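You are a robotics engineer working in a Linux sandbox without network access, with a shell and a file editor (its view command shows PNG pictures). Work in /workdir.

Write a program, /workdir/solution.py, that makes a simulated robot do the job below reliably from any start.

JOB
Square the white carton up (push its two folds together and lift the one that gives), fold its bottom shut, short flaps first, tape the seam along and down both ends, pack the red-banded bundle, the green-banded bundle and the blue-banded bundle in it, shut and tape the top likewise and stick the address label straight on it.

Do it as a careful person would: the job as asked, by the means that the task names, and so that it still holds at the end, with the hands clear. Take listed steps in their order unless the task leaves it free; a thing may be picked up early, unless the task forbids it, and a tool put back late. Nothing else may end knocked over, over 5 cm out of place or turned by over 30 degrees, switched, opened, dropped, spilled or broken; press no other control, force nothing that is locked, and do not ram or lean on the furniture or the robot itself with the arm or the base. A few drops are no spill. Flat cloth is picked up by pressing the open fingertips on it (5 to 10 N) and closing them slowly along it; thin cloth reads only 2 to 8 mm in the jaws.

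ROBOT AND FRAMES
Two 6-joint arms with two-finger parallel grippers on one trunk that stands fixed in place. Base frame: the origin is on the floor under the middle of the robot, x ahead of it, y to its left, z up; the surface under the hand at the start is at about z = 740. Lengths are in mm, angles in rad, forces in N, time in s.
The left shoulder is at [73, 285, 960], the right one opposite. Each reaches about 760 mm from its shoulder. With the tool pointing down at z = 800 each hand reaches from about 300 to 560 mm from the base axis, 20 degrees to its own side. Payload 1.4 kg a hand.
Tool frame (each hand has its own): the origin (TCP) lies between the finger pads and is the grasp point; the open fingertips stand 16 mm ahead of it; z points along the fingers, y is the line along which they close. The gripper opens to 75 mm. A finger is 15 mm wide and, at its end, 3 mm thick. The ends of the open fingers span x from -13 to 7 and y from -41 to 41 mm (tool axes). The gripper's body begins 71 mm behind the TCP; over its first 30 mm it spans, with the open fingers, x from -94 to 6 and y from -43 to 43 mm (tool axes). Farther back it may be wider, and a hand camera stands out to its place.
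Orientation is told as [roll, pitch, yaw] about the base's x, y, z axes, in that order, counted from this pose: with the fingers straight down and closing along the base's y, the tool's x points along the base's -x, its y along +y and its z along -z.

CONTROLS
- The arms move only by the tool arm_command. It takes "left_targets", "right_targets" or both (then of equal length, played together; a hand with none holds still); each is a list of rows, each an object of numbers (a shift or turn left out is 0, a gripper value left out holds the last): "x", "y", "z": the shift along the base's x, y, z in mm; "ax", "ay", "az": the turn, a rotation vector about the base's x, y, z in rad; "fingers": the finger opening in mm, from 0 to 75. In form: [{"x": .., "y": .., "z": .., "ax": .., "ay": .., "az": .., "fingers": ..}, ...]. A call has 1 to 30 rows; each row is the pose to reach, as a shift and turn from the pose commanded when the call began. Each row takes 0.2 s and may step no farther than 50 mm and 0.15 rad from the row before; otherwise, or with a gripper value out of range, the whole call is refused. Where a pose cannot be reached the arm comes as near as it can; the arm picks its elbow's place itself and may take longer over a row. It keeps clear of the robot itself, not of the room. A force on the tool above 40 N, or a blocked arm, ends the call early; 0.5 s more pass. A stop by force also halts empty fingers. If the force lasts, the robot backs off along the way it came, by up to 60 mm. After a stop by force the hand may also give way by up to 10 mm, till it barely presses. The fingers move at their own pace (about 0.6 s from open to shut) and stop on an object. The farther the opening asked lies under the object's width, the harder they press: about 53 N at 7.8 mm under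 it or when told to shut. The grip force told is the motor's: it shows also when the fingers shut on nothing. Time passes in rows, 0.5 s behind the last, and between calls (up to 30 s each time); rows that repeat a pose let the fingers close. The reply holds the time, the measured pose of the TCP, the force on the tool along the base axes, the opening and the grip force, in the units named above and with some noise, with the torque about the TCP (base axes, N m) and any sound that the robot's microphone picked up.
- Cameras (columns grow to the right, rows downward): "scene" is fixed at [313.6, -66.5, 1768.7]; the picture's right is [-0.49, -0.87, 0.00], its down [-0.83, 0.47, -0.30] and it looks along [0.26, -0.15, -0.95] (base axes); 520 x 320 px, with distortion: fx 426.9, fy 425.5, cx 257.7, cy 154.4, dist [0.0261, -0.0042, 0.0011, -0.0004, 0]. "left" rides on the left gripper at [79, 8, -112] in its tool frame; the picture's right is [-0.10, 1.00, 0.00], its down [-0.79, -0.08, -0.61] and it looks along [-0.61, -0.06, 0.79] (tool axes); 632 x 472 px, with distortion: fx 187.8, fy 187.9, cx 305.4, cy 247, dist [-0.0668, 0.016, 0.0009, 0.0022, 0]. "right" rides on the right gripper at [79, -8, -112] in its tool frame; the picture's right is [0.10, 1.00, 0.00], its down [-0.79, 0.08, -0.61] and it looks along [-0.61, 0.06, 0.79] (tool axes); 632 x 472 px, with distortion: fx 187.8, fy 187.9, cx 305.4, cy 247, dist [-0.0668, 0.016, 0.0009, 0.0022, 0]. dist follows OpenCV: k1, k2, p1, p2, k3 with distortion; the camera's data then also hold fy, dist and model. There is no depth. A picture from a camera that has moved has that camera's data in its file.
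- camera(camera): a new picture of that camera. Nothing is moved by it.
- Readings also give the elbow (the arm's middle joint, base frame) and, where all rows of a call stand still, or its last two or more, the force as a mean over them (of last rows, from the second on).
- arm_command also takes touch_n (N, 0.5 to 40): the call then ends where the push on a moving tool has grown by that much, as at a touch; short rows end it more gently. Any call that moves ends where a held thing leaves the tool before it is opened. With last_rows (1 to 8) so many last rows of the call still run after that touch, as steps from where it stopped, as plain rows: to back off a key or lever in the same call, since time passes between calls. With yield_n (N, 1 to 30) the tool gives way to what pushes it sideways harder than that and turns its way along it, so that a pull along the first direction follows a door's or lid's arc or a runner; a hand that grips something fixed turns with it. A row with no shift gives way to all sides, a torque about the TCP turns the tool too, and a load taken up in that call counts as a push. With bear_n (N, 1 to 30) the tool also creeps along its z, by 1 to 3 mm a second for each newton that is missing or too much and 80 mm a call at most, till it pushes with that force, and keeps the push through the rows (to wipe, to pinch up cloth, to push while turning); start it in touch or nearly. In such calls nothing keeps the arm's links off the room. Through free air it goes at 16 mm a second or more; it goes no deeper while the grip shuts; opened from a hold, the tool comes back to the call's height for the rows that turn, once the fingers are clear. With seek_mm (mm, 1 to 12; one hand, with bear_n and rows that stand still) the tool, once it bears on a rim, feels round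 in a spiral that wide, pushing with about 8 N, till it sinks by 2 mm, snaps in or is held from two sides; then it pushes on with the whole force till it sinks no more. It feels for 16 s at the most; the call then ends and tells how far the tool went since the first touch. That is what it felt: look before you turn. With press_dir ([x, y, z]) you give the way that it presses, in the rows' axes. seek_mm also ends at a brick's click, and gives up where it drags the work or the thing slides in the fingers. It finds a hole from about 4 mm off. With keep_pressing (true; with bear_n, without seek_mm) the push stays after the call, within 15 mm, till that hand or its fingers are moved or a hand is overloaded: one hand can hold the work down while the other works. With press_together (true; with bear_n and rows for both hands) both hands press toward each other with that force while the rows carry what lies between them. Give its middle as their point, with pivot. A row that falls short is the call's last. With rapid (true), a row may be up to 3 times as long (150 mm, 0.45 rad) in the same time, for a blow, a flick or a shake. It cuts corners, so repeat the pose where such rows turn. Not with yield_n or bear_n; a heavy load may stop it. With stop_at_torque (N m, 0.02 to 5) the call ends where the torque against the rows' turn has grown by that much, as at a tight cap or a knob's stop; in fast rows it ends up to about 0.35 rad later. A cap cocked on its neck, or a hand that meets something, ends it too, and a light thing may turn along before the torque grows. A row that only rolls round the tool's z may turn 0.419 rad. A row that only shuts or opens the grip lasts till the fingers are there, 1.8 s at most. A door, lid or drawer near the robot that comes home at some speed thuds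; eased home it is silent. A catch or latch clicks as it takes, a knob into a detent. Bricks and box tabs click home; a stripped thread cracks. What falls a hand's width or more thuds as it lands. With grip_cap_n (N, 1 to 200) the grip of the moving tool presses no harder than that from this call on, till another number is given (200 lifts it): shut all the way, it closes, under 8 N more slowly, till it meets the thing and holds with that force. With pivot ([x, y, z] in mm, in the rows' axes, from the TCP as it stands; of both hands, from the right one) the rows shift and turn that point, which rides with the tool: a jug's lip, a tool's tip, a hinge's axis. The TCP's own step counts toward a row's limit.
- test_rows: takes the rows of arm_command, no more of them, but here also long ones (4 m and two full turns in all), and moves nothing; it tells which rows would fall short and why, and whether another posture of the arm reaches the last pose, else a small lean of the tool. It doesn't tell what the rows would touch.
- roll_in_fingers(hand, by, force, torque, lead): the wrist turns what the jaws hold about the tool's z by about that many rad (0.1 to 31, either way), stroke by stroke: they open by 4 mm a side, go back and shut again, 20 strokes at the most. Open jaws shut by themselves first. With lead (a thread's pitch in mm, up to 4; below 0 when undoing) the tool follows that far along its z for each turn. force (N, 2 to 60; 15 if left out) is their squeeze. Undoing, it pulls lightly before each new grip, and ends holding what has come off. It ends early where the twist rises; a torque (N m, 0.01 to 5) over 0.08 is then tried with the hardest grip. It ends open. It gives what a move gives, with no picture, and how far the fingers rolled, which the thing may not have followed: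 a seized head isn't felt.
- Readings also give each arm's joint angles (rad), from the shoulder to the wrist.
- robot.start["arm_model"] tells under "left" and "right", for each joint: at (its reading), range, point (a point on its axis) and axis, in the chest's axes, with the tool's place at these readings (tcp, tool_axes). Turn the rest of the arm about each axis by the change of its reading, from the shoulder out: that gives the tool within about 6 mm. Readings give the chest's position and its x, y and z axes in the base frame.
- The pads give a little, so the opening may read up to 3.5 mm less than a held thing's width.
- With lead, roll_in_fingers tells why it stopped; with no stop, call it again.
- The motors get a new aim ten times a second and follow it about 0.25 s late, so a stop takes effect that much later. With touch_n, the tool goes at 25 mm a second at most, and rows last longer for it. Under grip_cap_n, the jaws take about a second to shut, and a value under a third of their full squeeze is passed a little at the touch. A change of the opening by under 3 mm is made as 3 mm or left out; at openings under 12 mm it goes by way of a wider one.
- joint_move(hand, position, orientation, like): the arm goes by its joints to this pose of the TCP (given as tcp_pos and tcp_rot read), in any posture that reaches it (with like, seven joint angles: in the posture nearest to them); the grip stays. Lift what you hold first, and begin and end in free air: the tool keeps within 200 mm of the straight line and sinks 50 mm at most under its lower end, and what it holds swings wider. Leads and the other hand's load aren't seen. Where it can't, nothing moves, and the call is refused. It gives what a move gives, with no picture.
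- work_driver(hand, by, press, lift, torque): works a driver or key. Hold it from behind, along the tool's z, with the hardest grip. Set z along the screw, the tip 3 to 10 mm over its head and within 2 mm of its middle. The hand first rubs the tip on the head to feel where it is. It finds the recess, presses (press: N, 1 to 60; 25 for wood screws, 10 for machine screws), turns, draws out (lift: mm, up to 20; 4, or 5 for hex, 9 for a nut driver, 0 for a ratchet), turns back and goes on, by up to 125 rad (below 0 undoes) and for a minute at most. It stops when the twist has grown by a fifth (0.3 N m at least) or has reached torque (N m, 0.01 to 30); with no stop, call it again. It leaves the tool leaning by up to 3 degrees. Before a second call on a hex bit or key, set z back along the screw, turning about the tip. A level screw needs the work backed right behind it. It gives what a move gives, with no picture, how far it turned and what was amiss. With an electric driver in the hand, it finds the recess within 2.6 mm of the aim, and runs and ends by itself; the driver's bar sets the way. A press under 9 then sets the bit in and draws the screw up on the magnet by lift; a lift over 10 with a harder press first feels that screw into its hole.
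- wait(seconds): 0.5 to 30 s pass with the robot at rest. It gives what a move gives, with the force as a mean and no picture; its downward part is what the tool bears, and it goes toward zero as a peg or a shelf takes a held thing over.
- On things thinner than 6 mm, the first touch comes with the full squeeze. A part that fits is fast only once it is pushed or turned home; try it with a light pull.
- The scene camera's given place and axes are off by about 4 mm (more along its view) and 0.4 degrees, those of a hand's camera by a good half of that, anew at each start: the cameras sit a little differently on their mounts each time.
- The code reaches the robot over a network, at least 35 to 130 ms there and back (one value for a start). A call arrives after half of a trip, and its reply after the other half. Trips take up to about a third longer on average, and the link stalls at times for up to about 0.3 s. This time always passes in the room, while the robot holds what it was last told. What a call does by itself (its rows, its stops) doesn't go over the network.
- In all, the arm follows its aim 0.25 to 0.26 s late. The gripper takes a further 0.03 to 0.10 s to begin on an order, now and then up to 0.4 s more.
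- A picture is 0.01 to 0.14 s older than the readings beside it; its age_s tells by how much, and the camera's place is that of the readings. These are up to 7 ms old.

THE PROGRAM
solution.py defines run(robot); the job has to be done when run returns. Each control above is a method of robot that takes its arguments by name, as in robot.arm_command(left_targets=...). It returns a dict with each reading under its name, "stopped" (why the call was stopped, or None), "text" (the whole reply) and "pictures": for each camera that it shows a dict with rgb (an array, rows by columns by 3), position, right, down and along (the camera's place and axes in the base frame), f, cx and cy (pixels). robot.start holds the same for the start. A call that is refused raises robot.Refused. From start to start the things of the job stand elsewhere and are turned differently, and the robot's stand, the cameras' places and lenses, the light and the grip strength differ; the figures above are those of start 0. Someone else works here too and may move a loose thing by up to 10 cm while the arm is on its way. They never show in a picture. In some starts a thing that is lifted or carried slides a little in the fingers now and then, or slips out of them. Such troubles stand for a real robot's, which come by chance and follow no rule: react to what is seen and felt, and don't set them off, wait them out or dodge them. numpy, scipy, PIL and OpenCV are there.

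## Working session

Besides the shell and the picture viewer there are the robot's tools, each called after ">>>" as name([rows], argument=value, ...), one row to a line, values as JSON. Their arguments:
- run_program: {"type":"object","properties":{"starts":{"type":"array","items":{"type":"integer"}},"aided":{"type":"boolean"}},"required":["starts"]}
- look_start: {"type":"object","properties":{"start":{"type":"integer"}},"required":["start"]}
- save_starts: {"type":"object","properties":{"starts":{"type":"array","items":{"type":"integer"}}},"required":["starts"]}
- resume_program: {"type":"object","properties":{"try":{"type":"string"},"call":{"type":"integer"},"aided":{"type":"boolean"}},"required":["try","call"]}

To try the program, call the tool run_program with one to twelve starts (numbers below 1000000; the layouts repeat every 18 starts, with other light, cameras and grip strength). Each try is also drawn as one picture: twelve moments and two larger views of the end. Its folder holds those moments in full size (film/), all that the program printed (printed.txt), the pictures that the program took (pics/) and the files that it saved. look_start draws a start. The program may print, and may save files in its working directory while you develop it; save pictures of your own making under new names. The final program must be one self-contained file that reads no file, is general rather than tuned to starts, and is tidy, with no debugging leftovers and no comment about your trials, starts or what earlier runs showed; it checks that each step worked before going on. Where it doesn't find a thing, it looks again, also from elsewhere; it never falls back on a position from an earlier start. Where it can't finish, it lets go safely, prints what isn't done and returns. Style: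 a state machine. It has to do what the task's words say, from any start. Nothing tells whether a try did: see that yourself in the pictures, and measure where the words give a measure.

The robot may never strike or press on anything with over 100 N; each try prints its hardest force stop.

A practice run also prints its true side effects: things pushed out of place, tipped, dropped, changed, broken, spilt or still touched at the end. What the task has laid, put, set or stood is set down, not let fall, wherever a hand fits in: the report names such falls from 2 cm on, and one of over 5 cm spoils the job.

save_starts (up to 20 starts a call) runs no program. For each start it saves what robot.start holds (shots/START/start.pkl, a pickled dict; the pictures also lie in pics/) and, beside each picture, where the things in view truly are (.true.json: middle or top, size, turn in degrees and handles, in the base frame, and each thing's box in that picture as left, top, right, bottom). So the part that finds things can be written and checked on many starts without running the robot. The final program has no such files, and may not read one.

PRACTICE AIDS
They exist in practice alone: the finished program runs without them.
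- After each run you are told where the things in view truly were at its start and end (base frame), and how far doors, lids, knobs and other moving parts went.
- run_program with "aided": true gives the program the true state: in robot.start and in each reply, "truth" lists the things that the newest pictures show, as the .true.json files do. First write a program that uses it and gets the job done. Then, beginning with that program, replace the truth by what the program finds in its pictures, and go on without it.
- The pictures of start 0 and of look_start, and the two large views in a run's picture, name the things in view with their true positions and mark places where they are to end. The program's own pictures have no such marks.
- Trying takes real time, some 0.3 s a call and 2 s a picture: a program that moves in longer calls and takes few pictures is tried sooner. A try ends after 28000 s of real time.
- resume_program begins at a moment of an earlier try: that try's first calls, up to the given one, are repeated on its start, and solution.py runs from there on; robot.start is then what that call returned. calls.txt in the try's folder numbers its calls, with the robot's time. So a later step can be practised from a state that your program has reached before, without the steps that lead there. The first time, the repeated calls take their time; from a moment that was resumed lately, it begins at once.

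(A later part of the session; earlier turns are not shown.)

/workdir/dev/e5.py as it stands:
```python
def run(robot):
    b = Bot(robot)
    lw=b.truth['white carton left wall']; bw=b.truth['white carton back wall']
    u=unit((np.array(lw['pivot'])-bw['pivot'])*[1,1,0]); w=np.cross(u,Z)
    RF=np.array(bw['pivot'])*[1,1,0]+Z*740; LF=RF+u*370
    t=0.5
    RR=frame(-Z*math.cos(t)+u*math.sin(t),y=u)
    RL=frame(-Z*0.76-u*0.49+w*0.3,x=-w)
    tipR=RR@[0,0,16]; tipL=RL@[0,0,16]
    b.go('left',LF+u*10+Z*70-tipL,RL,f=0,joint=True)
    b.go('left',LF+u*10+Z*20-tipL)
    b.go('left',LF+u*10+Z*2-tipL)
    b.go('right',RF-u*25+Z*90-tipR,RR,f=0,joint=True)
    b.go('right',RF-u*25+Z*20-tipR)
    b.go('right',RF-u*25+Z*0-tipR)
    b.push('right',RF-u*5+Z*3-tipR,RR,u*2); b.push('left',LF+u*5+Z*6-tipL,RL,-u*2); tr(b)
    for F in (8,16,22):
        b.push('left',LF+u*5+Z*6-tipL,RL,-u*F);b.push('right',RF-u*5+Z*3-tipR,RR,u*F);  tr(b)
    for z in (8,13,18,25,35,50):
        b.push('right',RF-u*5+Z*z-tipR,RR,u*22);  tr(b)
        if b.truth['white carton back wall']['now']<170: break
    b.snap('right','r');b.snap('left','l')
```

```bash
cd /workdir && cat src/l_tape.py src/m_flip.py src/n_pack.py
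```

```text
# ---------------------------------------------------------------- taping

ROLLER, ROLLER_RADIUS = np.array([108.0, -59, 0]), 12.5
TAPE_TRACK = [(140, -45, 85), (131, 22, 85), (25, 15, 82), (-104, 15, 18), (-133, 20, 10), (-126, -21, -10),
              (-126, -63, 0), (-126, -63, 45), (-160, -63, 40)]     # the roller's x and z, and the handle's rise


def gun_pose(x, z, rise):
    """The gun in the lid's frame, its handle leading to the left."""
    return placed([x, 0, z], about(Y, rise * DEG) @ about(X, math.pi / 2), ROLLER)


def held_balls(grip, balls):
    return np.column_stack([grip.local(balls[:, :3]), balls[:, 3]])


def taping_scores(job, poses):
    """Scores an array of poses of the standing carton for the gun's getting round it."""
    grip = gun_grip(tilt=-3)
    track = stack([Carton(Pose()).lid @ gun_pose(*mark) @ grip for mark in TAPE_TRACK])
    score = job.rate(job.right, poses[:, None] @ track, opening=22, load=held_balls(grip, GUN_BALLS),
                     ignore=('arm', 'carton')).min(1)
    foot = poses.at(grid((-113, 0, 113), (-78, 0, 78), [0])) * [1, 1, 0] + (TABLE + 30) * Z
    crossing = (poses.p[:, 1] + 235) / 100      # farther to the right, the forearms meet as the left end is taped
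    return np.min([score, job.table_room(foot, ('carton',), 45) / 25, crossing], 0)


def work_scores(job, poses):
    """Scores an array of poses of the standing carton for being packed, shut and taped there."""
    carton = Carton(Pose())
    tasks = [(job.left, [long_step(carton, side, angle, roll, 0).pose + 20 * Z * (angle == 0)
                         for side in LONG for angle, roll in ((0, 12), (90, 0))], 75),
             (job.right, [bridge_step(carton, 85, 0).pose, bridge_step(carton, 0, 0).pose,
                          latch_step(carton, 4, 0).pose], 0)]
    if poses.p[0, 2] < ON_FLAPS - 30:
        tasks.append((job.right, [packing_path(colour)[k] @ PACK_GRIPS[colour][0] for colour in BANDS for k in (0, -1)], 60))
    scores = [job.rate(arm, poses[:, None] @ stack(keys), opening=opening, load=NO_LOAD, ignore=('arm', 'carton')).min(1)
              for arm, keys, opening in tasks]
    return np.min(scores + [taping_scores(job, poses)], 0)


def work_place(job, height):
    """The best pose for the standing carton, with room for its being set down a little off."""
    xs, ys, yaws = range(380, 521, 14), range(-224, -83, 12), range(-104, -71, 4)
    poses = slid(Pose(height * Z), grid(xs, ys, yaws))
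    score = np.clip(work_scores(job, poses), -0.5, 1).reshape(len(xs), len(ys), -1)
    return poses[(uniform_filter(score, 3, mode='constant') + 0.3 * score).argmax()]


def swing(job):
    """Swings the shut carton about its left end, where the left hand holds it, if the gun would not get round it."""
    arm, carton, angles = job.right, job.carton, span(24, 2)
    pivot = Pose(carton.pose.at(-95 * X))
    swings = pivot @ Pose(R=about(Z, angles * DEG)) @ pivot.inverse()
    scores = np.minimum(taping_scores(job, swings @ carton.pose), 0.9)
    best = (uniform_filter(scores, 3) - np.abs(angles) / 200).argmax()
    job.trace('swing', np.round(scores[::2], 1), angles[best])
    if scores[angles == 0] > min(0.5, scores[best] - 0.15):
        return take_gun
    wall = carton.wall('front' if angles[best] > 0 else 'back')
    out = wall.R[:, 2]
    poses = join(*(placed(wall.at([0, up, BOARD + 10]) + 90 * carton.pose.R[:, 0], TURNS, TIP) for up in (0, 28)))
    gaps = hand_room(carton, poses, 0)
    poses = (poses + -gaps[:, None] * out)[gaps > -6]
    ways = join(poses[None] + 20 * out, swings[[best], None] @ poses)
    score = job.rate(arm, ways, opening=0, touching=True, ignore=('carton',)).min(0) - 0.2 * poses.R[:, :, 2] @ out
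    pose = poses[score.argmax()]
    job.trace(score.max(), pose.R[:, 2])
    job.travel(arm, pose + 20 * out, 0)
    job.move(arm, pose, speed=60)
    job.move(arm, swings[best] @ pose, push=-2 * out, speed=40)
    job.settle(arm, 4, 2)
    job.trace('swung')
    job.move(arm, swings[best] @ pose + 30 * out)
    job.note_carton(carton.at(swings[best] @ carton.pose))
    find_carton(job)
    return swing


def steadying_step(job, carton, steps):
    """The left fingertips press stiffly on the lid, near the seam and clear of some steps of the right arm."""
    (left, right), turns = job.arms, TURNS[TURNS[:, 2, 2] < -0.4]
    push = -13 * Z - 3.5 * carton.pose.R[:, 0]
    poses = join(*(placed(carton.lid.at(spot), turns, TIP) for spot in grid((-15, -45, -75), span(50, 25), [BOARD])))
    poses = poses[left.reach(poses + 45 * Z)[1] > 0.03]
    poses = poses[job.rate(left, poses, opening=0, touching=True, ignore=('arm',)) > 0.4]
    q, others = left.reach(poses)[0], right.reach(stack([step.pose for step in steps]))[0]
    torque, sent = left.torques(q, push, TIP), [*others, *(job.command(right, step) for step in steps)]
    strain, aside = left.give(q, torque) / MOST_GIVE, np.abs(carton.lid.local(poses.at(TIP))[:, 1])
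    ordered = q + torque / STIFFNESS / np.maximum(strain, 1)[:, None]
    room = np.minimum(job.clearance(left, q, 0, ignore=('carton',), other_q=others, touching=True),
                      apart(left.balls(ordered, 0), right.balls(sent, load=NO_LOAD)) + 4)
    best = (np.minimum(room, 12) - np.maximum(10 * strain, 40 * strain - 30) - aside / 12).argmax()
    job.trace('steady', room.max(), room[best], strain[best], carton.lid.local(poses[best].at(TIP)), poses[best].R[:, 2] @ carton.pose.R)
    return Step(poses[best], push)


def tape(job):
    """Rolls the gun up the right end, along the seam and down the left end, and draws it off over its blade."""
    left, right = job.arms
    carton, felt = job.carton, np.zeros(3)
    along, wall, top = carton.pose.R[:, 0], HALF[0] + BOARD + ROLLER_RADIUS, BOARD + ROLLER_RADIUS

    def step(x, z, rise, sideways=0, down=0):
        """The roller's place and the handle's rise, with the pushes along the carton and down."""
        pose = carton.lid @ (gun_pose(x, z, rise) + felt) @ right.grasp
        return Step(pose, sideways * along - down * Z, point=right.grasp.local(ROLLER))

    def roll(*marks):
        job.follow({right: [step(*mark) for mark in marks]}, 45)
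        job.trace(marks[-1])
        return np.clip(lag(right) @ carton.pose.R, -12, 12)

    def postures(*marks):
        return right.reach(stack([step(*mark).pose for mark in marks]))[0]

    job.travel(right, step(165, -30, 85).pose, pace=0.7)
    check_hold(job)
    roll((140, -45, 85))
    job.settle(right)
    job.move(left, left.aim.pose, push=2 * along - 12 * Z, point=PADDLE)
    felt[0] = roll((wall, -45, 85, -3), (wall, -45, 85, -7), (wall, -45, 85, -7))[0]
    roll((wall, -13, 85, -6.5, -1))
    job.move(left, left.aim.pose, push=-12 * Z, point=PADDLE)
    roll((127, -13, 85), (131, 22, 85, 0, -1), (104, 22, 82))
    felt[2] = roll((104, top, 82), (104, top, 82, 0, 3))[2]
    felt[2] += roll((104, top, 82, 0, 7))[2] / 2
    roll((65, top, 82, -1, 7), (25, top, 82, -1, 7))

    job.follow({left: [Step(left.aim.pose), Step(left.aim.pose + (70 * Z - 40 * along))]}, 80)
    job.make_way(left, postures((25, top, 82), (-20, top, 60), (-65, top, 38), *TAPE_TRACK[3:]))
    roll((-20, top, 60, -1, 7), (-65, top, 38, -1, 7), (-104, top, 18, -1, 7))
    roll((-106, 18, 18), (-133, 20, 10), (-133, -21, -10))
    job.settle(right)

    steady = steadying_step(job, carton, [step(-wall, -21, -10, 7.5), step(-wall, -63, 0, 7.5)])
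    job.travel(left, steady.pose + 25 * Z, 0, margin=10)
    job.settle(left, 1.5)
    job.follow({left: [Step(steady.pose), Step(steady.pose, -4 * Z), Step(steady.pose, -11 * Z)]}, 60)
    felt[0] += roll((-wall, -21, -10, 3))[0]
    job.follow({left: [steady]}, 60)
    roll((-wall, -21, -10, 7.5))
    roll((-wall, -63, 0, 7.5, 1))
    roll((-wall, -63, 0))
    job.follow({left: [Step(steady.pose), Step(steady.pose + 45 * Z)]}, 80)
    job.make_way(left, postures((-wall, -63, 0), (-wall, -63, 25), *TAPE_TRACK[-2:]))
    roll((-wall, -63, 52), (-160, -63, 45), (-190, -30, 35))
    return put_gun_down


def check_tape(job):
    """Sees that the lid stays shut by itself, and that the tape runs over it and down both ends."""
    job.rest(job.left)
    carton = find_carton(job, guesses=LID_GUESSES)
    if min(carton.angles[side, TOP] for side in LONG) < 80 * DEG:
        raise Failed('the tape does not keep the flaps shut')
    for arm, side in zip(job.arms[::-1], SHORT[::-1]):
        wall, across = carton.wall(side), span(42, 6)
        rows = [wall.at(grid(across, [up], [BOARD + 1])) for up in (15, 28)]
        rows += [carton.lid.at(grid([x * SIDES[side][0]], across, [BOARD + 1])) for x in (60, 90)]
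        job.rest(job.other(arm))
        shot = job.look_from(arm, np.vstack(rows), (130, 230), 0.85, side=unit(wall.R[:, 2] + Z))
        colours = shot.colour_at(warmth, np.array(rows))
        brown = colours > middle(colours[:, [0, 1, -2, -1]]) + 0.25
        job.trace(side, brown.sum(1), np.isnan(colours).sum(1))
        if ((brown | np.isnan(colours)).sum(1) < 4).any():
            raise Failed(f'the tape does not run down the {side} end')
    job.seams = 1 + carton.taped
    return return_gun if carton.taped else turn_over


# ---------------------------------------------------------------- turning the carton over

SPREAD = 40.0


def rolling_path(carton, goal, angle):
    """The carton's poses as it is lifted, rolled about its length by an angle, and set down at a goal."""
    corners, end = carton_corners(carton.at(Pose())), goal @ Pose(R=about(X, -angle))
    parts = np.r_[0, np.linspace(0, 1, round(abs(angle) / (15 * DEG)) + 1), 1]
    poses = stack([carton.pose.toward(end, part) @ Pose(R=about(X, part * angle)) for part in parts])
    lift = np.r_[0, np.full(len(parts) - 2, 20), 0]
    return poses + (TABLE + lift - poses.at(corners)[..., 2].min(-1))[:, None] * Z


def plan_roll(job, carton, goal, angle):
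    """The score of a roll, the carton's path, and the poses of both tools along it.

    The spread left fingertips bear on the left wall and turn it; the right ones serve as a pivot.
    """
    path, own, ease = rolling_path(carton, goal, angle), carton.at(Pose()), dict(ignore=('arm', 'carton'))
    height, leans, options = own.balls()[:, 2].mean(), span(30, 7.5) * DEG, []
    for roll in np.arange(0, 360, 15) * DEG:
        turns = about(Z, roll) @ READ_UPRIGHT @ about(Y, leans)
        grips = own.wall('left') @ placed([0, height, BOARD] + 9 * np.abs(np.sin(leans))[:, None] * Z, turns, TIP - 3 * X)
        scores = job.rate(job.left, path[:, None] @ grips, opening=SPREAD, **ease) - np.abs(leans) / 3
        if scores.max(1).min() > 0:
            chosen, score = job.sequence(scores, grips.R, 2.0)
            options.append((score, path @ grips[chosen]))
    if not options:
        return -9, path, None
    score, left = max(options, key=lambda option: option[0])
    along = path.R[len(path.p) // 2, :, 0]
    turns = TURNS[TURNS[:, :, 2] @ along < -0.75]
    right = placed((path @ own.wall('right')).at([0, height, BOARD + 2])[:, None], turns, TIP)
    scores = np.minimum(job.rate(job.right, right, opening=0, **ease),
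                        hand_room(own, Pose(10 * X) @ path.inverse()[:, None] @ right, 0) / 8).min(0)
    best = (scores - 2 * np.maximum(0.87 + turns[:, :, 2] @ along, 0)).argmax()
    room = min((thing.distance(path.at(own.balls()[:, :3])).min() for name, thing in job.things.items()
                if not name.startswith('carton')))
    return min(score, scores[best], room / 25), path, {job.left: left, job.right: right[:, best]}


def carry_between(job, path, tools, fingers=(SPREAD, SPREAD)):
    """Squeezes the carton between both hands, takes it along a path, and lets go."""
    inward = {arm: arm.side * path.R[:, :, 0] for arm in tools}
    for arm in (job.right, job.left):
        job.travel(arm, tools[arm][0] + -25 * inward[arm][0], fingers[job.arms.index(arm)])
        job.settle(arm, 2)

    def hold(stages, force, gap=0, down=0):
        job.follow({arm: [Step(tools[arm][k] + -gap * inward[arm][k], force * inward[arm][k] - down * Z)
                          for k in stages] for arm in tools}, 70 if len(stages) > 1 else 40)
        job.trace(stages[-1], force)
        return norm(job.left.true_pose().at(TIP) - job.right.true_pose().at(TIP))

    hold([0], 0, 2)
    hold([0], 3)
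    for arm in tools:
        tools[arm] += np.clip(lag(arm) @ inward[arm][0], -10, 10) * inward[arm]
    width, last = hold([0], 6.5), len(path.p) - 1
    for stage in range(1, last, 2):
        if hold([stage, min(stage + 1, last - 1)], 6.5) < width - 25:
            raise Failed('the carton has slipped from between the hands')
    hold([last], 6.5, down=1)
    hold([last], 0)
    hold([last], 0, 35)
    job.note_carton(job.carton.at(path[last]).righted())


def roll_carton(job, goal, angles):
    """Takes the carton between both hands, rolls it over about its length and sets it down near a goal."""
    plans = []
    for change in grid((0, -20, -40, -60, -85), (0, 25), [0]):
        if max((plan[0] for plan in plans), default=0) < 0.45:
            plans += [plan_roll(job, job.carton, slid(goal, change), angle) for angle in angles]
    score, path, tools = max(plans, key=lambda plan: plan[0])
    job.trace('roll', np.round([plan[0] for plan in plans], 2), goal.p, path.p[-1])
    if score < 0.05:
        raise Failed('the hands cannot turn the carton over here')
    carry_between(job, path, tools, (SPREAD, 0))


def plan_slide(job, goal):
    """The score of sliding the shut carton between both hands to a goal, its path, and the poses of both tools."""
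    own, tools = job.carton.at(Pose()), {}
    path = stack([job.carton.pose.toward(goal, part) for part in np.linspace(0, 1, 4)])
    scores = [job.table_room(path[1:].at(grid(span(113, 38), span(78, 39), (-45, 0, 50))), ('carton',), 45).min() / 20]
    leans, spins, tilts = grid(np.arange(10, 81, 14), (0, 180), span(30, 15)).T * DEG
    for arm, side in zip(job.arms, SHORT) if scores[0] > 0 else ():
        wall, out = own.wall(side), SIDES[side]
        grips = placed(wall.at([0, 8, 12]), wall.R @ about(Z, tilts) @ about(X, leans) @ axes(-Y, y=X) @ about(Z, spins), TIP)
        gaps = hand_room(own, grips, SPREAD)
        grips += -gaps[:, None] * out
        poses = join(path[:, None] @ grips, path[[0, -1], None] @ (grips + 35 * out))
        score = np.minimum(job.rate(arm, poses, opening=SPREAD, ignore=('arm', 'carton')).min(0), gaps + 2)
        best = (np.minimum(score, 0.8) - np.abs(tilts) / 3 - np.abs(leans - 0.7) / 10).argmax()
        tools[arm] = path @ grips[best]
        scores.append(score[best])
    return min(scores), path, tools


def turn_over(job):
    """Stands the carton on its taped bottom."""
    job.rest(job.left)
    roll_carton(job, work_place(job, ON_BOTTOM) @ Pose(R=about(X, math.pi)), (math.pi, -math.pi))
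    return line_up


# ---------------------------------------------------------------- packing

FLOOR = Pose((2 * BOARD - HALF[2]) * Z, about(Z, math.pi))      # in the carton's frame, x to its left
PACKING = dict(zip(BANDS, ([(40, 186, 16), (42, 150, 12), (48, 100, 9), (54, 45, 8), (53, 8, 8)],
                           [(-40, 186, 16), (-42, 150, 13), (-48, 100, 12), (-55, 42, 12), (-50, 9, 12)],
                           [(0, 186, 16), (0, 150, 12), (0, 100, 8), (0, 39, 6)])))     # x, z and roll, from the top


def packing_path(colour):
    """A bundle's poses on its way into the carton: to the left end, to the right end, or on top of those two."""
    return stack([FLOOR @ Pose([x, -8, z], about(X, -roll * DEG)) for x, z, roll in PACKING[colour]])


def pack(job):
    """Lays the next bundle in the carton."""
    arm, colour = job.right, next(colour for colour in BANDS if colour not in job.packed)
    bundles, grips = packing_path(colour), PACK_GRIPS[colour]
    if 'bundle ' + colour not in job.things:
        if is_packed(job, colour):
            return line_up
        find_bundle(job, colour)
    scores = grip_scores(job, arm, colour, job.bundles[colour], grips)
    job.trace(colour, scores)
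    if scores.max() < 0.1:
        if not any(to_shelf(job, colour, least) or into_reach(job, colour, least) for least in (0.1, -1)):
            raise Failed(f'the {colour}-banded bundle cannot be reached')
        return pack
    pick_bundle(job, arm, colour, grips[scores.argmax()], grips[0])
    job.travel(arm, job.carton.pose @ bundles[0] @ grips[0] + 6 * Z, margin=10)
    if job.see_hold(arm, BANDS[colour], grips[0], BUNDLE_BALLS, 0.3).gap(grips[0])[0] > 10:
        raise Failed(f'the {colour}-banded bundle has slid in the fingers')
    carton = sight_carton(job, job.shot(arm), 9, rise=4)
    if not carton:
        raise Failed('the carton is not where it was')
    path = carton.pose @ bundles @ grips[0]
    job.move(arm, path[0])
    job.settle(arm, 2)
    for stage in range(1, len(path.p)):
        job.move(arm, path[stage], speed=60)
        job.trace(stage)
        if lag(arm)[2] > 12:
            job.follow({arm: [Step(pose) for pose in path[stage - 1::-1]]}, 80)
            raise Failed(f'the {colour}-banded bundle does not go in')
    job.grip(arm, 66)
    job.follow({arm: [Step(pose) for pose in path[-2::-1]]}, 80)
    if not is_packed(job, colour):
        raise Failed(f'the {colour}-banded bundle does not lie in the carton')
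    return pack if len(job.packed) < len(BANDS) else line_up


def is_packed(job, colour):
    """Sees and notes whether a bundle lies in its place in the carton, low enough for the flaps to shut."""
    for number in range(3):
        carton = glance(job, job.right)
        place = carton.pose @ Pose(packing_path(colour).p[-1] - 7 * Z)
        shot = job.look_from(job.right, place.at(FOOT), slant=0.9, afresh=True) if number else job.shot(job.right)
        found = locate_bundle([shot], colour, place, 30, rise=10)
        job.trace('in', found and carton.pose.local(found.p))
        if found and found.p[2] + BUNDLE[2] < carton.lid.p[2]:
            job.packed.append(colour)
            break
    return colour in job.packed
```

```bash
cd /workdir && cat src/o_label.py; cat dry.py mk.sh go.sh f.sh; cat an/lib.py an/ed.py
```

```text
# ---------------------------------------------------------------- the label

def curl(angle, line=-19):
    """Tips the label's far end down about one of the lines where it bends most."""
    return Pose(line * Y, about(X, -np.asarray(angle) * DEG)) @ Pose(-line * Y)


def label_holds():
    """Tool poses, in the label's frame, that pinch its free end from ahead or from a side."""
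    headings, spins = grid(span(90, 15) * DEG, (0, math.pi)).T
    aside = np.sin(headings)[:, None]
    return placed(23 * aside * X - (43 + 3 * np.abs(aside)) * Y, about(Z, headings) @ axes(Y, y=Z) @ about(Z, spins),
                  TIP - 3 * X)


LABEL_HOLDS = label_holds()
LABEL_PLACES = stack([Pose([0, y, BOARD], about(Z, yaw * DEG)) for y, yaw in grid((-31, 31), (-90, 90))])    # on the lid
LABEL_BALLS = np.insert(grid(span(32, 32), span(51, 34), (0, -22)), 3, 9, 1)
THIRDS = np.digitize(LABEL.points[:, 1], (-19, 19))
DROOPING = LABEL[THIRDS == 0] + LABEL[THIRDS == 1].at(curl(14)) + LABEL[THIRDS == 2].at(curl(14) @ curl(4, 19))


def taking_path(hold, angle):
    """The tool, in the label's frame: looking at it, before it, round its free end, and having drawn it off."""
    grip, ahead = curl(angle) @ hold + -24 * math.sin(angle * DEG) * Z, hold.R[..., 2]
    return stack([grip + (55 * Z - 45 * ahead), grip + -35 * ahead, grip, grip + [0, -45, 75], grip + [0, -55, 110]])


def laying_path(hold, angle):
    """The tool, in the frame of the label's place: sinking so that its far edge stays put, and drawn back."""
    down = curl(angle) @ hold
    return stack([down + [0, y, z] for y, z in ((18, 64), (18, 43), (8, 30), (2, 15), (0, 4))]
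                 + [down + (8 * Z - 45 * hold.R[..., 2])])


def plan_taking(job, arm, poses):
    """For each of some poses of the carton and each hold: the best score of taking the label, and its angle."""
    angles = np.array([15, 5, 25])
    paths = job.label @ stack([taking_path(LABEL_HOLDS, angle) for angle in angles])
    score = job.rate(arm, paths, opening=30, touching=True, ignore=('arm', 'carton', 'label sheet'))
    centres, radii = arm.balls(arm.reach(paths)[0], 30)
    room = np.array([(Block(pose, 2 * (HALF + BOARD)).distance(centres) - radii).min(-1) for pose in poses])
    score = np.minimum(np.minimum(score, room / 25).min(2), 0.8) - np.abs(angles - 14)[:, None] / 300
    return score.max(1), angles[score.argmax(1)]


def plan_laying(job, arm, poses, holds):
    """For each of some poses of the carton and each hold: the best score of laying the label, its place and angle."""
    own, ways = job.carton.at(Pose()), grid(range(len(LABEL_PLACES.p)), (25, 19, 32))
    paths = stack([own.lid @ LABEL_PLACES[int(k)] @ laying_path(holds, angle)[[0, -2, -1]] for k, angle in ways])
    tools = poses[:, None, None, None] @ paths
    score = job.rate(arm, tools, opening=12, load=NO_LOAD, ignore=('arm', 'carton'))
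    helper = job.other(arm).base    # the other hand is to press just ahead of these fingers
    barred = np.maximum(norm(tools.at(70 * Z) - helper) - 620, 0) / 400
    barred += 0.5 * np.maximum((tools.R[..., 2] * unit(tools.p - helper)).sum(-1) - 0.3, 0)
    score = (np.minimum(np.minimum(score, hand_room(own, paths, 12) / 6), 0.8) - barred).min(2)
    score -= np.abs(ways[:, 1:] - 25) / 300
    return score.max(1), ways[score.argmax(1)]


def plan_label(job, poses):
    """For each of some poses of the carton: the best score of labelling it, the arm, its hold and angle."""
    plans = []
    for arm in job.arms:
        taking, angles = plan_taking(job, arm, poses)
        scores = np.minimum(taking, plan_laying(job, arm, poses, LABEL_HOLDS)[0]) - np.abs(LABEL_HOLDS.p[:, 0]) / 400
        plans.append([(score.max(), arm, LABEL_HOLDS[score.argmax()], angle[score.argmax()])
                      for score, angle in zip(scores, angles)])
    return [max(pair, key=lambda plan: plan[0]) for pair in zip(*plans)]


def find_label(job):
    """Looks for the label where it was last, and then all over the table."""
    shot = job.look_from(job.right, job.label.at(LABEL.points[::3]), (200, 330), 0.65)
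    pose = locate_label([shot], job.label, 125) or locate_label(overview(job), job.label, (300, 360))
    if not pose:
        raise Failed('the label is not on its feeder')
    job.note_label(pose)


def choose_slide(job):
    """The carton's path and the tools' poses for sliding it to where it is best labelled; None if it may stay."""
    now = plan_label(job, stack([job.carton.pose]))[0][0]
    if now > 0.5:
        return None
    changes = grid(np.arange(-200, 1, 40), np.arange(-200, 51, 50), (-50, -25, 0, 25))
    slides = [(change, *plan_slide(job, slid(job.carton.pose, change))) for change in changes]
    slides = [slide for slide in slides if slide[1] > 0.15] or slides[:1]
    goals = stack([path[-1] for _, _, path, _ in slides])
    later = np.min([[plan[0] for plan in plan_label(job, slid(goals, (off, 0, 0)))] for off in (0, 15)], 0)
    scores = [min(score, ease + 0.35) - norm(change * [1, 1, 3]) / 1500 for score, (change, ease, *_) in zip(later, slides)]
    best = int(np.argmax(scores))
    job.trace('slide', round(now, 2), len(slides), slides[best][:2], later[best])
    return slides[best][2:] if scores[best] > now + 0.1 and slides[best][1] > 0.15 else None


def reach_label(job):
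    """Slides the carton aside, if it is in the way of fetching the label or the hand would not get round to it."""
    job.rest(job.left)
    find_label(job)
    find_carton(job)
    slide = choose_slide(job)
    if not slide:
        return take_label
    carry_between(job, *slide)
    return reach_label


def take_label(job):
    """Pinches the label's free end and draws it off the feeder."""
    score, arm, hold, angle = plan_label(job, stack([job.carton.pose]))[0]
    job.trace(score, arm.name, hold.p, hold.R[:, 1], angle)
    if score < 0:
        raise Failed('no hand gets the label to the carton')
    path = taking_path(hold, angle)
    job.rest(job.other(arm))
    job.travel(arm, job.label @ path[0], 30, margin=12)
    pose, part = locate([job.shot(arm)], LABEL, job.label, 24, 8, 6, rise=6)
    if part < 0.45:
        raise Failed('the label is not where it was')
    job.move(arm, pose @ path[1], speed=80)
    job.settle(arm, 1)
    job.move(arm, pose @ path[2], speed=40)
    if norm(lag(arm)) > 9 or job.grip(arm, 0) > 1.5:
        job.grip(arm, 30)
        job.move(arm, pose @ path[1], speed=40)
        raise Failed('the fingers do not get round the label')
    job.follow({arm: [Step(pose @ one) for one in path[3:]]}, 50)
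    job.forget('label sheet')
    job.label_hold = arm, hold
    return stick_label


def pressing_poses(job, arm, spots):
    """The score of pressing on some spots with the shut fingertips, and the tool's poses there."""
    turns = TURNS[TURNS[:, 2, 2] < -0.55]
    poses = placed(spots[:, None], turns, TIP)
    score = job.rate(arm, join(poses, poses + 30 * Z), opening=0, touching=True).min(0)
    best = (np.minimum(score, 0.6) - 0.4 * turns[:, 2, 2]).argmax()
    return score[best], poses[:, best]


def aim_label(job, arm, hold):
    """Holds the label over its place, by what the other hand sees. Gives that place and the way down to it."""
    number, angle = plan_laying(job, arm, stack([job.carton.pose]), stack([hold]))[1][0, 0]
    place, eye = LABEL_PLACES[int(number)], job.other(arm)
    arm.hold(hold, LABEL_BALLS)
    job.travel(arm, job.carton.lid @ place @ laying_path(hold, angle)[0], margin=10, pace=0.7)
    arm.hold()
    points, last = (arm.aim.pose @ hold.inverse()).at(DROOPING.points[::3]), None
    for attempt in range(5):
        job.settle(arm, 1)
        shot = job.shot(eye) if last else job.look_from(eye, points, (150, 240), 0.85, attempt > 0)
        carton, seen = sight_carton(job, shot, 30, rise=4), locate_held(shot, DROOPING, hold, 4, arm)
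        job.trace('aim', carton is not None, seen.p - hold.p, turn_of(seen.R @ hold.R.T) / DEG)
        if carton and seen is not hold:
            hold, last = seen, carton.lid @ place @ laying_path(seen, angle)
            shift, turned = arm.true_pose().gap(last[0])
            if shift < 4 and turned < 2.5 * DEG:
                return carton.lid @ place, last
            job.move(arm, last[0], speed=60)
        else:
            last = None
    raise Failed('the label is not to be seen in the hand')


def stick_label(job):
    """Lays the label on the lid; the other hand holds it there while the fingers come away from its glue."""
    arm, hold = job.label_hold
    helper = job.other(arm)
    place, path = aim_label(job, arm, hold)
    with suppress(Failed):
        job.follow({arm: [Step(pose) for pose in path[:-1]]}, 40)
        job.settle(arm, 5, 1)
        score, (press,) = pressing_poses(job, helper, place.at([[0, 26, 0]]))
        job.trace('laid', score, press.R[:, 2])
        if score > 0:
            job.travel(helper, press + 35 * Z, 0, margin=8)
            job.follow({helper: [Step(press), Step(press, -8 * Z)]}, 50)
    job.grip(arm, 12)
    job.label_hold, job.label_place = None, job.carton.lid.inverse() @ place
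    job.move(arm, path[-1], speed=30)
    job.trace('released')
    job.follow({helper: [Step(helper.aim.pose), Step(helper.aim.pose + 50 * Z)]}, 80)
    return press_label


def review_label(job):
    """Finds out whether the label is on the carton already, still on its feeder, or in the hand."""
    if job.label_place:
        return press_label
    shot = job.look_from(job.other(job.label_hold[0]), job.label.at(LABEL.points[::3]), (200, 380), 0.55)
    if not locate_label([shot], job.label, 30):
        return stick_label
    job.label_hold = None
    return reach_label


def see_label(job, arm):
    """The label's pose on the lid."""
    for attempt in range(3):
        place = job.carton.lid @ job.label_place
        shot = job.look_from(arm, place.at(LABEL.points[::3]), (170, 260), 0.85, attempt > 0)
        carton = sight_carton(job, shot, 30, rise=4)
        if carton:
            pose, part = locate([shot], LABEL, carton.lid @ job.label_place, 18, 12, 4)
            job.trace('label', part, (carton.lid.inverse() @ pose).p, yaw_of(carton.lid.inverse() @ pose) / DEG)
            if part > 0.4:
                return carton.lid.inverse() @ pose
    raise Failed('the label is not to be seen on the carton')


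def press_label(job):
    """Presses the label on all over, and sees that it lies straight and wholly on the lid."""
    spots = grid((-25, 0, 25), (40, 0, -40), [0])
    arm = max(job.arms, key=lambda one: one.reach(placed((job.carton.lid @ job.label_place).p, READ_UPRIGHT, TIP))[1])
    job.rest(job.other(arm))
    label = see_label(job, arm)
    poses = pressing_poses(job, arm, (job.carton.lid @ label).at(spots))[1]
    job.travel(arm, poses[0] + 30 * Z, 0, margin=10)
    for pose in poses:
        job.follow({arm: [Step(pose + 25 * Z), Step(pose), *[Step(pose, -10 * Z)] * 3, Step(pose), Step(pose + 25 * Z)]}, 80)
    label = see_label(job, arm)
    job.rest(arm)
    if abs(label.R[0, 0]) > math.sin(6 * DEG) or (np.abs(label.at(LABEL.points)[:, :2]) > HALF[:2] + BOARD + 1).any():
        print('The label is stuck on, but it does not lie straight on the lid.')
    return None
"""dry.py RUN CALL | shots/N : runs solution.py on an ideal kinematic robot, to catch slips in the code"""
import inspect,sys,glob,pickle,os,runpy,numpy as np
from scipy.spatial.transform import Rotation as Rot
def log(d):
    out=[]; f=open(d+'/log.pkl','rb')
    while True:
        try: out.append(pickle.load(f))
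        except EOFError: return out
U=np.diag([-1.,1,-1])
class Mock:
    class Refused(Exception): pass
    def __init__(s,start):
        s.start=start; s.r=dict(start); s.r['stopped']=None; s.r['text']=''; s.pics=pickle.load(open('/workdir/shots/1/start.pkl','rb'))
        s.P={h:(np.array(start[h+'_tcp_pos'],float),Rot.from_euler('xyz',start[h+'_tcp_rot']).as_matrix()@U) for h in('left','right')}
    def arm_command(s,left_targets=None,right_targets=None,**kw):
        for h,T in(('left',left_targets),('right',right_targets)):
            if not T: continue
            assert len(T)<=30; p0,R0=s.P[h]; pl,Rl=p0,R0
            for t in T:
                p=p0+[t.get(k,0) for k in 'xyz']; R=Rot.from_rotvec([t.get(k,0) for k in('ax','ay','az')]).as_matrix()@R0
                assert np.linalg.norm(p-pl)<=50 and Rot.from_matrix(R@Rl.T).magnitude()<=.15,('step',np.linalg.norm(p-pl),Rot.from_matrix(R@Rl.T).magnitude()); pl,Rl=p,R
                if 'fingers' in t:
                    names=' '.join(f.function for f in inspect.stack(0)); w=0
                    if ' grip ' in names: w=54.5 if 'bundle' in names else 21.7 if 'gun' in names else 0.3 if 'label' in names else 2.5
                    s.r[h+'_opening']=max(t['fingers'],w)
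            s.P[h]=(p,R); s.r[h+'_tcp_pos']=list(p); s.r[h+'_tcp_rot']=list(Rot.from_matrix(R@U).as_euler('xyz'))
        return dict(s.r)
    def wait(s,seconds): return dict(s.r)
    def test_rows(s,**k): return dict(text='')
    def camera(s,camera):
        pic=dict(s.pics['pictures'][camera])
        if camera!='scene':
            p0=np.array(s.pics[camera+'_tcp_pos']); R0=Rot.from_euler('xyz',s.pics[camera+'_tcp_rot']).as_matrix()@U; p,R=s.P[camera]
            pic['position']=p+R@R0.T@(pic['position']-p0)
            for k in('right','down','along'): pic[k]=R@R0.T@pic[k]
        return {**s.r,'pictures':{camera:pic}}
if __name__=='__main__':
    a=sys.argv[1]
    if a.startswith('shots'):
        import json
        st=pickle.load(open(a+'/start.pkl','rb')); st['truth']=[t for f in glob.glob(a+'/pics/*.true.json') for t in json.load(open(f))['things']]
    else:
        d=sorted(glob.glob(f'/workdir/runs/{a}'+('' if '_' in a else '*')))[-1]; L=log(d); import re; m=re.findall(r'^BASE = (\d+)',open(d+'/solution.py').read(),re.M); n=int(sys.argv[2])-(int(m[-1]) if m else 0); st={}; T={}
        for l in L[:n+1]:
            st.update(l); T={k:v for k,v in T.items() if 'white carton' not in k or not l.get('truth')}; T.update({t['name']:t for t in l.get('truth') or []})
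        st={k:v for k,v in st.items() if 'out of reach' not in k and k not in ('sound',)}; st['truth']=list(T.values())
    os.environ['DRY']='1'; os.makedirs('/tmp/dry',exist_ok=True); os.chdir('/tmp/dry'); os.system('rm -f /tmp/dry/*')
    runpy.run_path('/workdir/solution.py')['run'](Mock(st))
#!/bin/bash
python3 /workdir/mk.py "$@"
#!/bin/bash
# go.sh eN.py RUN CALL : build and dry-run
cd /workdir; ./mk.sh $1 $2 $3 && timeout 550 python3 dry.py $2 $3 2>&1 | cut -c1-180 | grep -v '^ *$' | tail -${4:-12}
#!/bin/bash
# f.sh RUN [width]: the failures and stops of each try of a run
for d in $(ls -d /workdir/runs/$1* | sort -V); do echo "== $(basename $d) $(grep -o 'real=[0-9]*' $d/printed.txt | tail -1)"; grep -E "FAIL|STOP|SHORT|LEAN|HEARD|Not done|straight|packed," $d/printed.txt | sed "s,  *, ,g; s/ FAIL / /; s/Failed //; s/ at: / @/" | cut -c1-${2:-130} | head -${3:-8}; done
import glob,pickle,json,os,sys
os.environ['DRY']='1'
def load():
    return ''.join(open(f).read() for f in sorted(glob.glob('/workdir/src/[a-w]_*.py'))+['/workdir/src/dbg.py'])
def truth(n):
    return {t['name']:t for f in glob.glob(f'/workdir/shots/{n}/pics/*.true.json') for t in json.load(open(f))['things']}
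class Rb:
    def __init__(s,n=1): s.start=pickle.load(open(f'/workdir/shots/{n}/start.pkl','rb'))
def records(f):
    out=[]; f=open(f,'rb')
    while True:
        try: out.append(pickle.load(f))
        except EOFError: return out
def rundir(r): return sorted(glob.glob(f'/workdir/runs/{r}'+('' if '_' in r else '*')))[-1]
def stored(r, calls=None, last=True):
    """the job (as at the last picture loaded) and the shots of a run"""
    d=rundir(r); job=Job(Rb(1)); shots=[]
    recs=records(d+'/shots.pkl'); files=sorted((f for f in glob.glob(d+'/pics/*.png') if 'scene' not in f), key=lambda f:int(os.path.basename(f).split('_')[0]))[-len(recs):]
    for (call,name,pic,fz,T),f in zip(recs,files):
        if calls is not None and call not in calls: continue
        TRUTH.clear(); thaw(job,fz); pic['rgb']=cv2.imread(f)[...,::-1].copy()
        s=Shot(job,getattr(job,name),pic); s.call=call; s.truth=T; shots.append(s)
    return job,shots
def draw(s, *outlines, gamma=0.8, blocks=()):
    im=(255*(s.rgb/255.)**gamma).astype(np.uint8)[...,::-1].copy(); im[s.blank]=im[s.blank]*0.6+(40,0,40); c=s.camera()
    for o,col in zip(outlines,((0,255,0),(0,0,255),(255,0,0),(0,255,255),(255,0,255),(255,255,0))*3):
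        ok=o.faces(c.p)
        for t in blocks: ok&=~t.hides(c.p,o.points)
        for p in s.pixels(c.local(o.points[ok])):
            if np.abs(p).max()<2000: im[min(max(int(p[1]+.5),0),im.shape[0]-1),min(max(int(p[0]+.5),0),im.shape[1]-1)]=col; cv2.circle(im,(int(p[0]+.5),int(p[1]+.5)),1,col,-1)
    im=im[::-1,::-1].copy(); cv2.putText(im,str(getattr(s,'call',''))+s.arm.name[0],(30,40),0,0.7,(0,255,255),2); return im
def sheet(ims,n=3,scale=0.75,name='a'):
    ims=[cv2.resize(i,None,fx=scale,fy=scale,interpolation=cv2.INTER_AREA if scale<1 else cv2.INTER_CUBIC) for i in ims]
    while len(ims)%n: ims.append(ims[0]*0)
    cv2.imwrite(f'/workdir/v/{name}.png',np.vstack([np.hstack(ims[i:i+n]) for i in range(0,len(ims),n)]))
os.makedirs('/tmp/dry',exist_ok=True); os.chdir('/tmp/dry')
def real(): return load().replace("if DRY:\n    def locate_bundle","if 0:\n    def locate_bundle")
def kdiff(K,T):
    d=K.pose.p-T.pose.p; return f"({d[0]:.0f} {d[1]:.0f} {d[2]:.0f} y{wrap(yaw_of(K.pose)-yaw_of(T.pose))/DEG:.1f} s{(K.skew-T.skew)/DEG:.1f} "+' '.join(f'{(K.angles[s,1]-T.angles[s,1])/DEG:.0f}' for s in SIDES)+')'
def upright(s, at=None, size=260, zoom=2.0):
    """the picture turned upright, cut round a point of the room"""
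    c=s.camera(); h,w=s.rgb.shape[:2]; im=(255*(s.rgb/255.)**0.7).astype(np.uint8)[...,::-1].copy()
    at=c.at([0,0,200]) if at is None else np.asarray(at,float)
    p,q=s.pixels(c.local(np.array([at,at+Z]))); a=np.degrees(np.arctan2(*(q-p)*[1,-1]))
    M=cv2.getRotationMatrix2D(tuple(p),a,zoom); n=int(size*zoom); M[:,2]+=n/2-p
    im=cv2.warpAffine(im,M,(n,n),flags=cv2.INTER_CUBIC); cv2.putText(im,str(s.call)+s.arm.name[0],(8,24),0,0.7,(0,255,255),2); return im
def sub(f,a,b):
    f='/workdir/src/'+f; s=open(f).read(); assert s.count(a)==1,(f,a,s.count(a)); open(f,'w').write(s.replace(a,b))
def between(f,a,b,new):
    f='/workdir/src/'+f; s=open(f).read(); i=s.index(a); j=s.index(b,i) if b else len(s); open(f,'w').write(s[:i]+new+s[j:])
```

```bash
cd /workdir && cat src/e5.py; cat runs/113*/printed.txt | grep -v '^ *$' | cut -c1-220 | head -40; ./f.sh 112 150 7
```

```text
def main(job):
    a, R = job.right, job.robot
    def probe(tag):
        import re
        out = []
        for row in ({'z': 700}, {'x': 600}):
            t = R.test_rows(right_targets=[row]); t = t['text'] if isinstance(t, dict) else t
            out += re.findall(r'short by ([\d.]+)', t)[:1]
        print(tag, out, 'read-sent', a.read.p - a.sent.p, 'F', a.force, 't', job.reply.get('t'))
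    def sync(pose):
        try:
            r = job.note(R.joint_move(hand='right', position=list(map(float, pose.p)), orientation=list(map(float, Rotation.from_matrix(pose.R @ READ_UPRIGHT).as_euler('xyz'))), like=list(job.reply['right_joint angles'])))
            a.sent = pose; print('  jm', r['stopped'], [k for k in r if 'right_' not in k and 'left_' not in k])
        except R.Refused as e: print('refused', e)
    job.travel(a, Pose([420, -420, 900], READ_UPRIGHT)); P = a.sent; probe('synced')
    job.shift(a, [-60, 30, 50]); sync(P); probe('joint move to the same')
    job.shift(a, [10, 5, 5]); sync(P); probe('short joint move')
    job.move(a, Pose([420, -420, 757], READ_UPRIGHT), push=-8 * Z, speed=60); probe('pressing')
    sync(a.read); probe('null move in touch'); job.rebase(a)
    job.play({a: [(a.joints(P)[0], None)]}); probe('back')
    job.note(R.arm_command(right_targets=[{'x': 40 * k} for k in range(1, 9)])); job.rebase(a); probe('too far')
    job.play({a: [(a.joints(P)[0], None)]}); probe('back')
    sync(P); probe('synced again')
synced ['617.0', '521.0'] read-sent [-2.38 -0.24  2.03] F [-2.5  0.6 -1. ] t 2.6
  jm None ['stopped', 'text', 't', 'chest position', 'chest axes', 'truth', 'pictures']
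joint move to the same ['616.0', '521.0'] read-sent [-0.98  1.56 -0.17] F [-6.6  1.7 -1.7] t 5.0
  jm None ['stopped', 'text', 't', 'chest position', 'chest axes', 'truth', 'pictures']
short joint move ['616.0', '521.0'] read-sent [-2.28  0.26 -1.27] F [-5.3  1.1 -0.7] t 7.5
pressing ['456.0', '481.0'] read-sent [ 0.37 -1.45 11.57] F [-5.6  0.8  7.8] t 11.8
  jm None ['stopped', 'text', 't', 'chest position', 'chest axes', 'truth', 'pictures']
null move in touch ['462.0', '480.0'] read-sent [0.  0.  1.3] F [ 1.3 -0.7  0. ] t 12.7
back ['615.0', '520.0'] read-sent [-1.48  1.66 -3.37] F [-1.5  0.9 -1.5] t 14.1
SHORT 9 right row 3 (row 3: joint 4 at its end (1 is at the shoulder); short by 38.0 mm and 0.0 rad)
too far ['696.0', '599.0'] read-sent [0. 0. 0.] F [ 3.6 -0.8  0.1] t 15.5
back ['625.0', '525.0'] read-sent [-1.98  4.26  5.13] F [ 4.6 -0.8  0.9] t 16.6
  jm None ['stopped', 'text', 't', 'chest position', 'chest axes', 'truth', 'pictures']
synced again ['617.0', '521.0'] read-sent [-0.38  2.06 -1.77] F [-3.5  0.9 -1.2] t 17.4
end 11
== 112_start0 real=2365
 96 the red-banded bundle is not where it was @shelve:1554 < <genexpr>:1554 < to_shelf:1528 < move_bundle:1515
STOP 320 stopped in row 1 (right hand): the force on the tool passed its limit at 40 N (the readings are from after the stop); the commanded pose is n
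 320 a move was cut short: stopped in row 1 (right hand): the force on the tool passed its limit at 40 N (the readings are from after the stop); the c
HEARD 365 snap
SHORT 368 left row 13 (row 13: joint 4 at its end (1 is at the shoulder); short by 10.0 mm and 0.035 rad)
HEARD 371 thud
 414 the carton is not to be seen @check_tape:2312 < g:2929 < find_carton:1709
== 112_start1 real=3176
SHORT 171 right row 25 (row 25: the arm would meet the other arm; short by 9.0 mm and 0.105 rad)
SHORT 173 right row 9 (row 9: the arm would meet the other arm; short by 45.0 mm and 0.087 rad)
SHORT 175 right row 12 (row 12: the arm would meet the other arm; short by 23.0 mm and 0.105 rad)
 176 the right arm is stopped on its way @stand_up:1845 < swivel:1815 < travel:645
HEARD 366 snap
HEARD 618 rip, snap, rip
HEARD 624 snap
== 112_start2 real=1881
STOP 92 stopped in row 1 (right hand): the force on the tool passed its limit at 40 N (the readings are from after the stop); the commanded pose is no
 92 a move was cut short: stopped in row 1 (right hand): the force on the tool passed its limit at 40 N (the readings are from after the stop); the co
STOP 118 stopped in row 1 (right hand): the force on the tool passed its limit at 40 N (the readings are from after the stop); the commanded pose is n
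 118 a move was cut short: stopped in row 1 (right hand): the force on the tool passed its limit at 40 N (the readings are from after the stop); the c
 120 no free way for the right arm @shelve:1554 < <genexpr>:1554 < to_shelf:1528 < move_bundle:1515
Not done: squaring the carton up, shutting and taping its bottom, packing the red-banded bundle, packing the green-banded bundle, packing the blue-ban
== 112_start3 real=1462
Not done: squaring the carton up, shutting and taping its bottom, packing the red-banded bundle, packing the green-banded bundle, packing the blue-ban
== 112_start4 real=1258
LEAN 145 left up to 10 N orearm l
LEAN 146 left up to 10 N orearm l
LEAN 147 left up to 9 N orearm l
LEAN 148 left up to 5 N orearm l
LEAN 149 left up to 4 N orearm l
STOP 151 stopped in row 3 (left hand): the arm was blocked; the commanded pose is now the measured one
LEAN 151 left up to 13 N orearm l
== 112_start7 real=1166
STOP 96 stopped in row 7 (left hand): the held thing left the tool; the commanded pose is now the measured one
 96 something has slipped from the left hand @shelve:1554 < <genexpr>:1554 < to_shelf:1528 < move_bundle:1516
STOP 127 stopped in row 4 (left hand): the held thing left the tool; the commanded pose is now the measured one
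 127 something has slipped from the left hand @shelve:1554 < <genexpr>:1554 < to_shelf:1528 < move_bundle:1515
 143 the blue-banded bundle was not gripped @shelve:1554 < <genexpr>:1554 < to_shelf:1528 < move_bundle:1515
SHORT 213 left row 9 (row 9: the arm would meet the other arm; short by 33.0 mm and 0.14 rad)
SHORT 215 left row 7 (row 7: the arm would meet the other arm; short by 10.0 mm and 0.035 rad)
== 112_start8 real=0
== 112_start9 real=843
 108 the green-banded bundle was not gripped @shelve:1554 < <genexpr>:1554 < to_shelf:1528 < move_bundle:1515
 111 no bundle can be reached @shelve:1556
 113 no bundle can be reached @shelve:1556
 115 no bundle can be reached @shelve:1556
Not done: squaring the carton up, shutting and taping its bottom, packing the red-banded bundle, packing the green-banded bundle, packing the blue-ban
== 112_start10 real=918
STOP 100 stopped in row 7 (right hand): the held thing left the tool; the commanded pose is now the measured one
HEARD 100 thud, thud
 100 something has slipped from the right hand @shelve:1554 < <genexpr>:1554 < to_shelf:1528 < move_bundle:1516
 117 the green-banded bundle is lost @shelve:1549 < find_bundle:1463
 134 the green-banded bundle is lost @shelve:1549 < find_bundle:1463
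 151 the green-banded bundle is lost @shelve:1549 < find_bundle:1463
Not done: squaring the carton up, shutting and taping its bottom, packing the red-banded bundle, packing the green-banded bundle, packing the blue-ban
== 112_start11 real=3648
HEARD 453 snap
HEARD 718 rip, snap, rip
HEARD 724 snap
The carton is packed, taped and labelled.
== 112_start13 real=1319
LEAN 147 left up to 7 N orearm l
LEAN 148 left up to 8 N orearm l
LEAN 149 left up to 7 N orearm l
SHORT 165 left row 12 (row 12: the arm would meet the other arm; short by 8.0 mm and 0.035 rad)
SHORT 167 left row 6 (row 6: the arm would meet the other arm; short by 16.0 mm and 0.07 rad)
SHORT 169 left row 6 (row 6: the arm would meet the other arm; short by 19.0 mm and 0.087 rad)
 170 the left arm is stopped on its way @stand_up:1845 < swivel:1815 < travel:645
== 112_start16 real=1303
SHORT 158 left row 11 (row 11: the arm would meet the other arm; short by 5.0 mm and 0.017 rad)
SHORT 160 left row 4 (row 4: the arm would meet the other arm; short by 25.0 mm and 0.087 rad)
SHORT 162 left row 7 (row 7: the arm would meet the other arm; short by 26.0 mm and 0.122 rad)
 163 the left arm is stopped on its way @stand_up:1845 < swivel:1815 < travel:645
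SHORT 173 left row 12 (row 12: the arm would meet the other arm; short by 6.0 mm and 0.017 rad)
SHORT 175 left row 6 (row 6: the arm would meet the other arm; short by 11.0 mm and 0.035 rad)
SHORT 177 left row 8 (row 8: the arm would meet the other arm; short by 10.0 mm and 0.017 rad)
```

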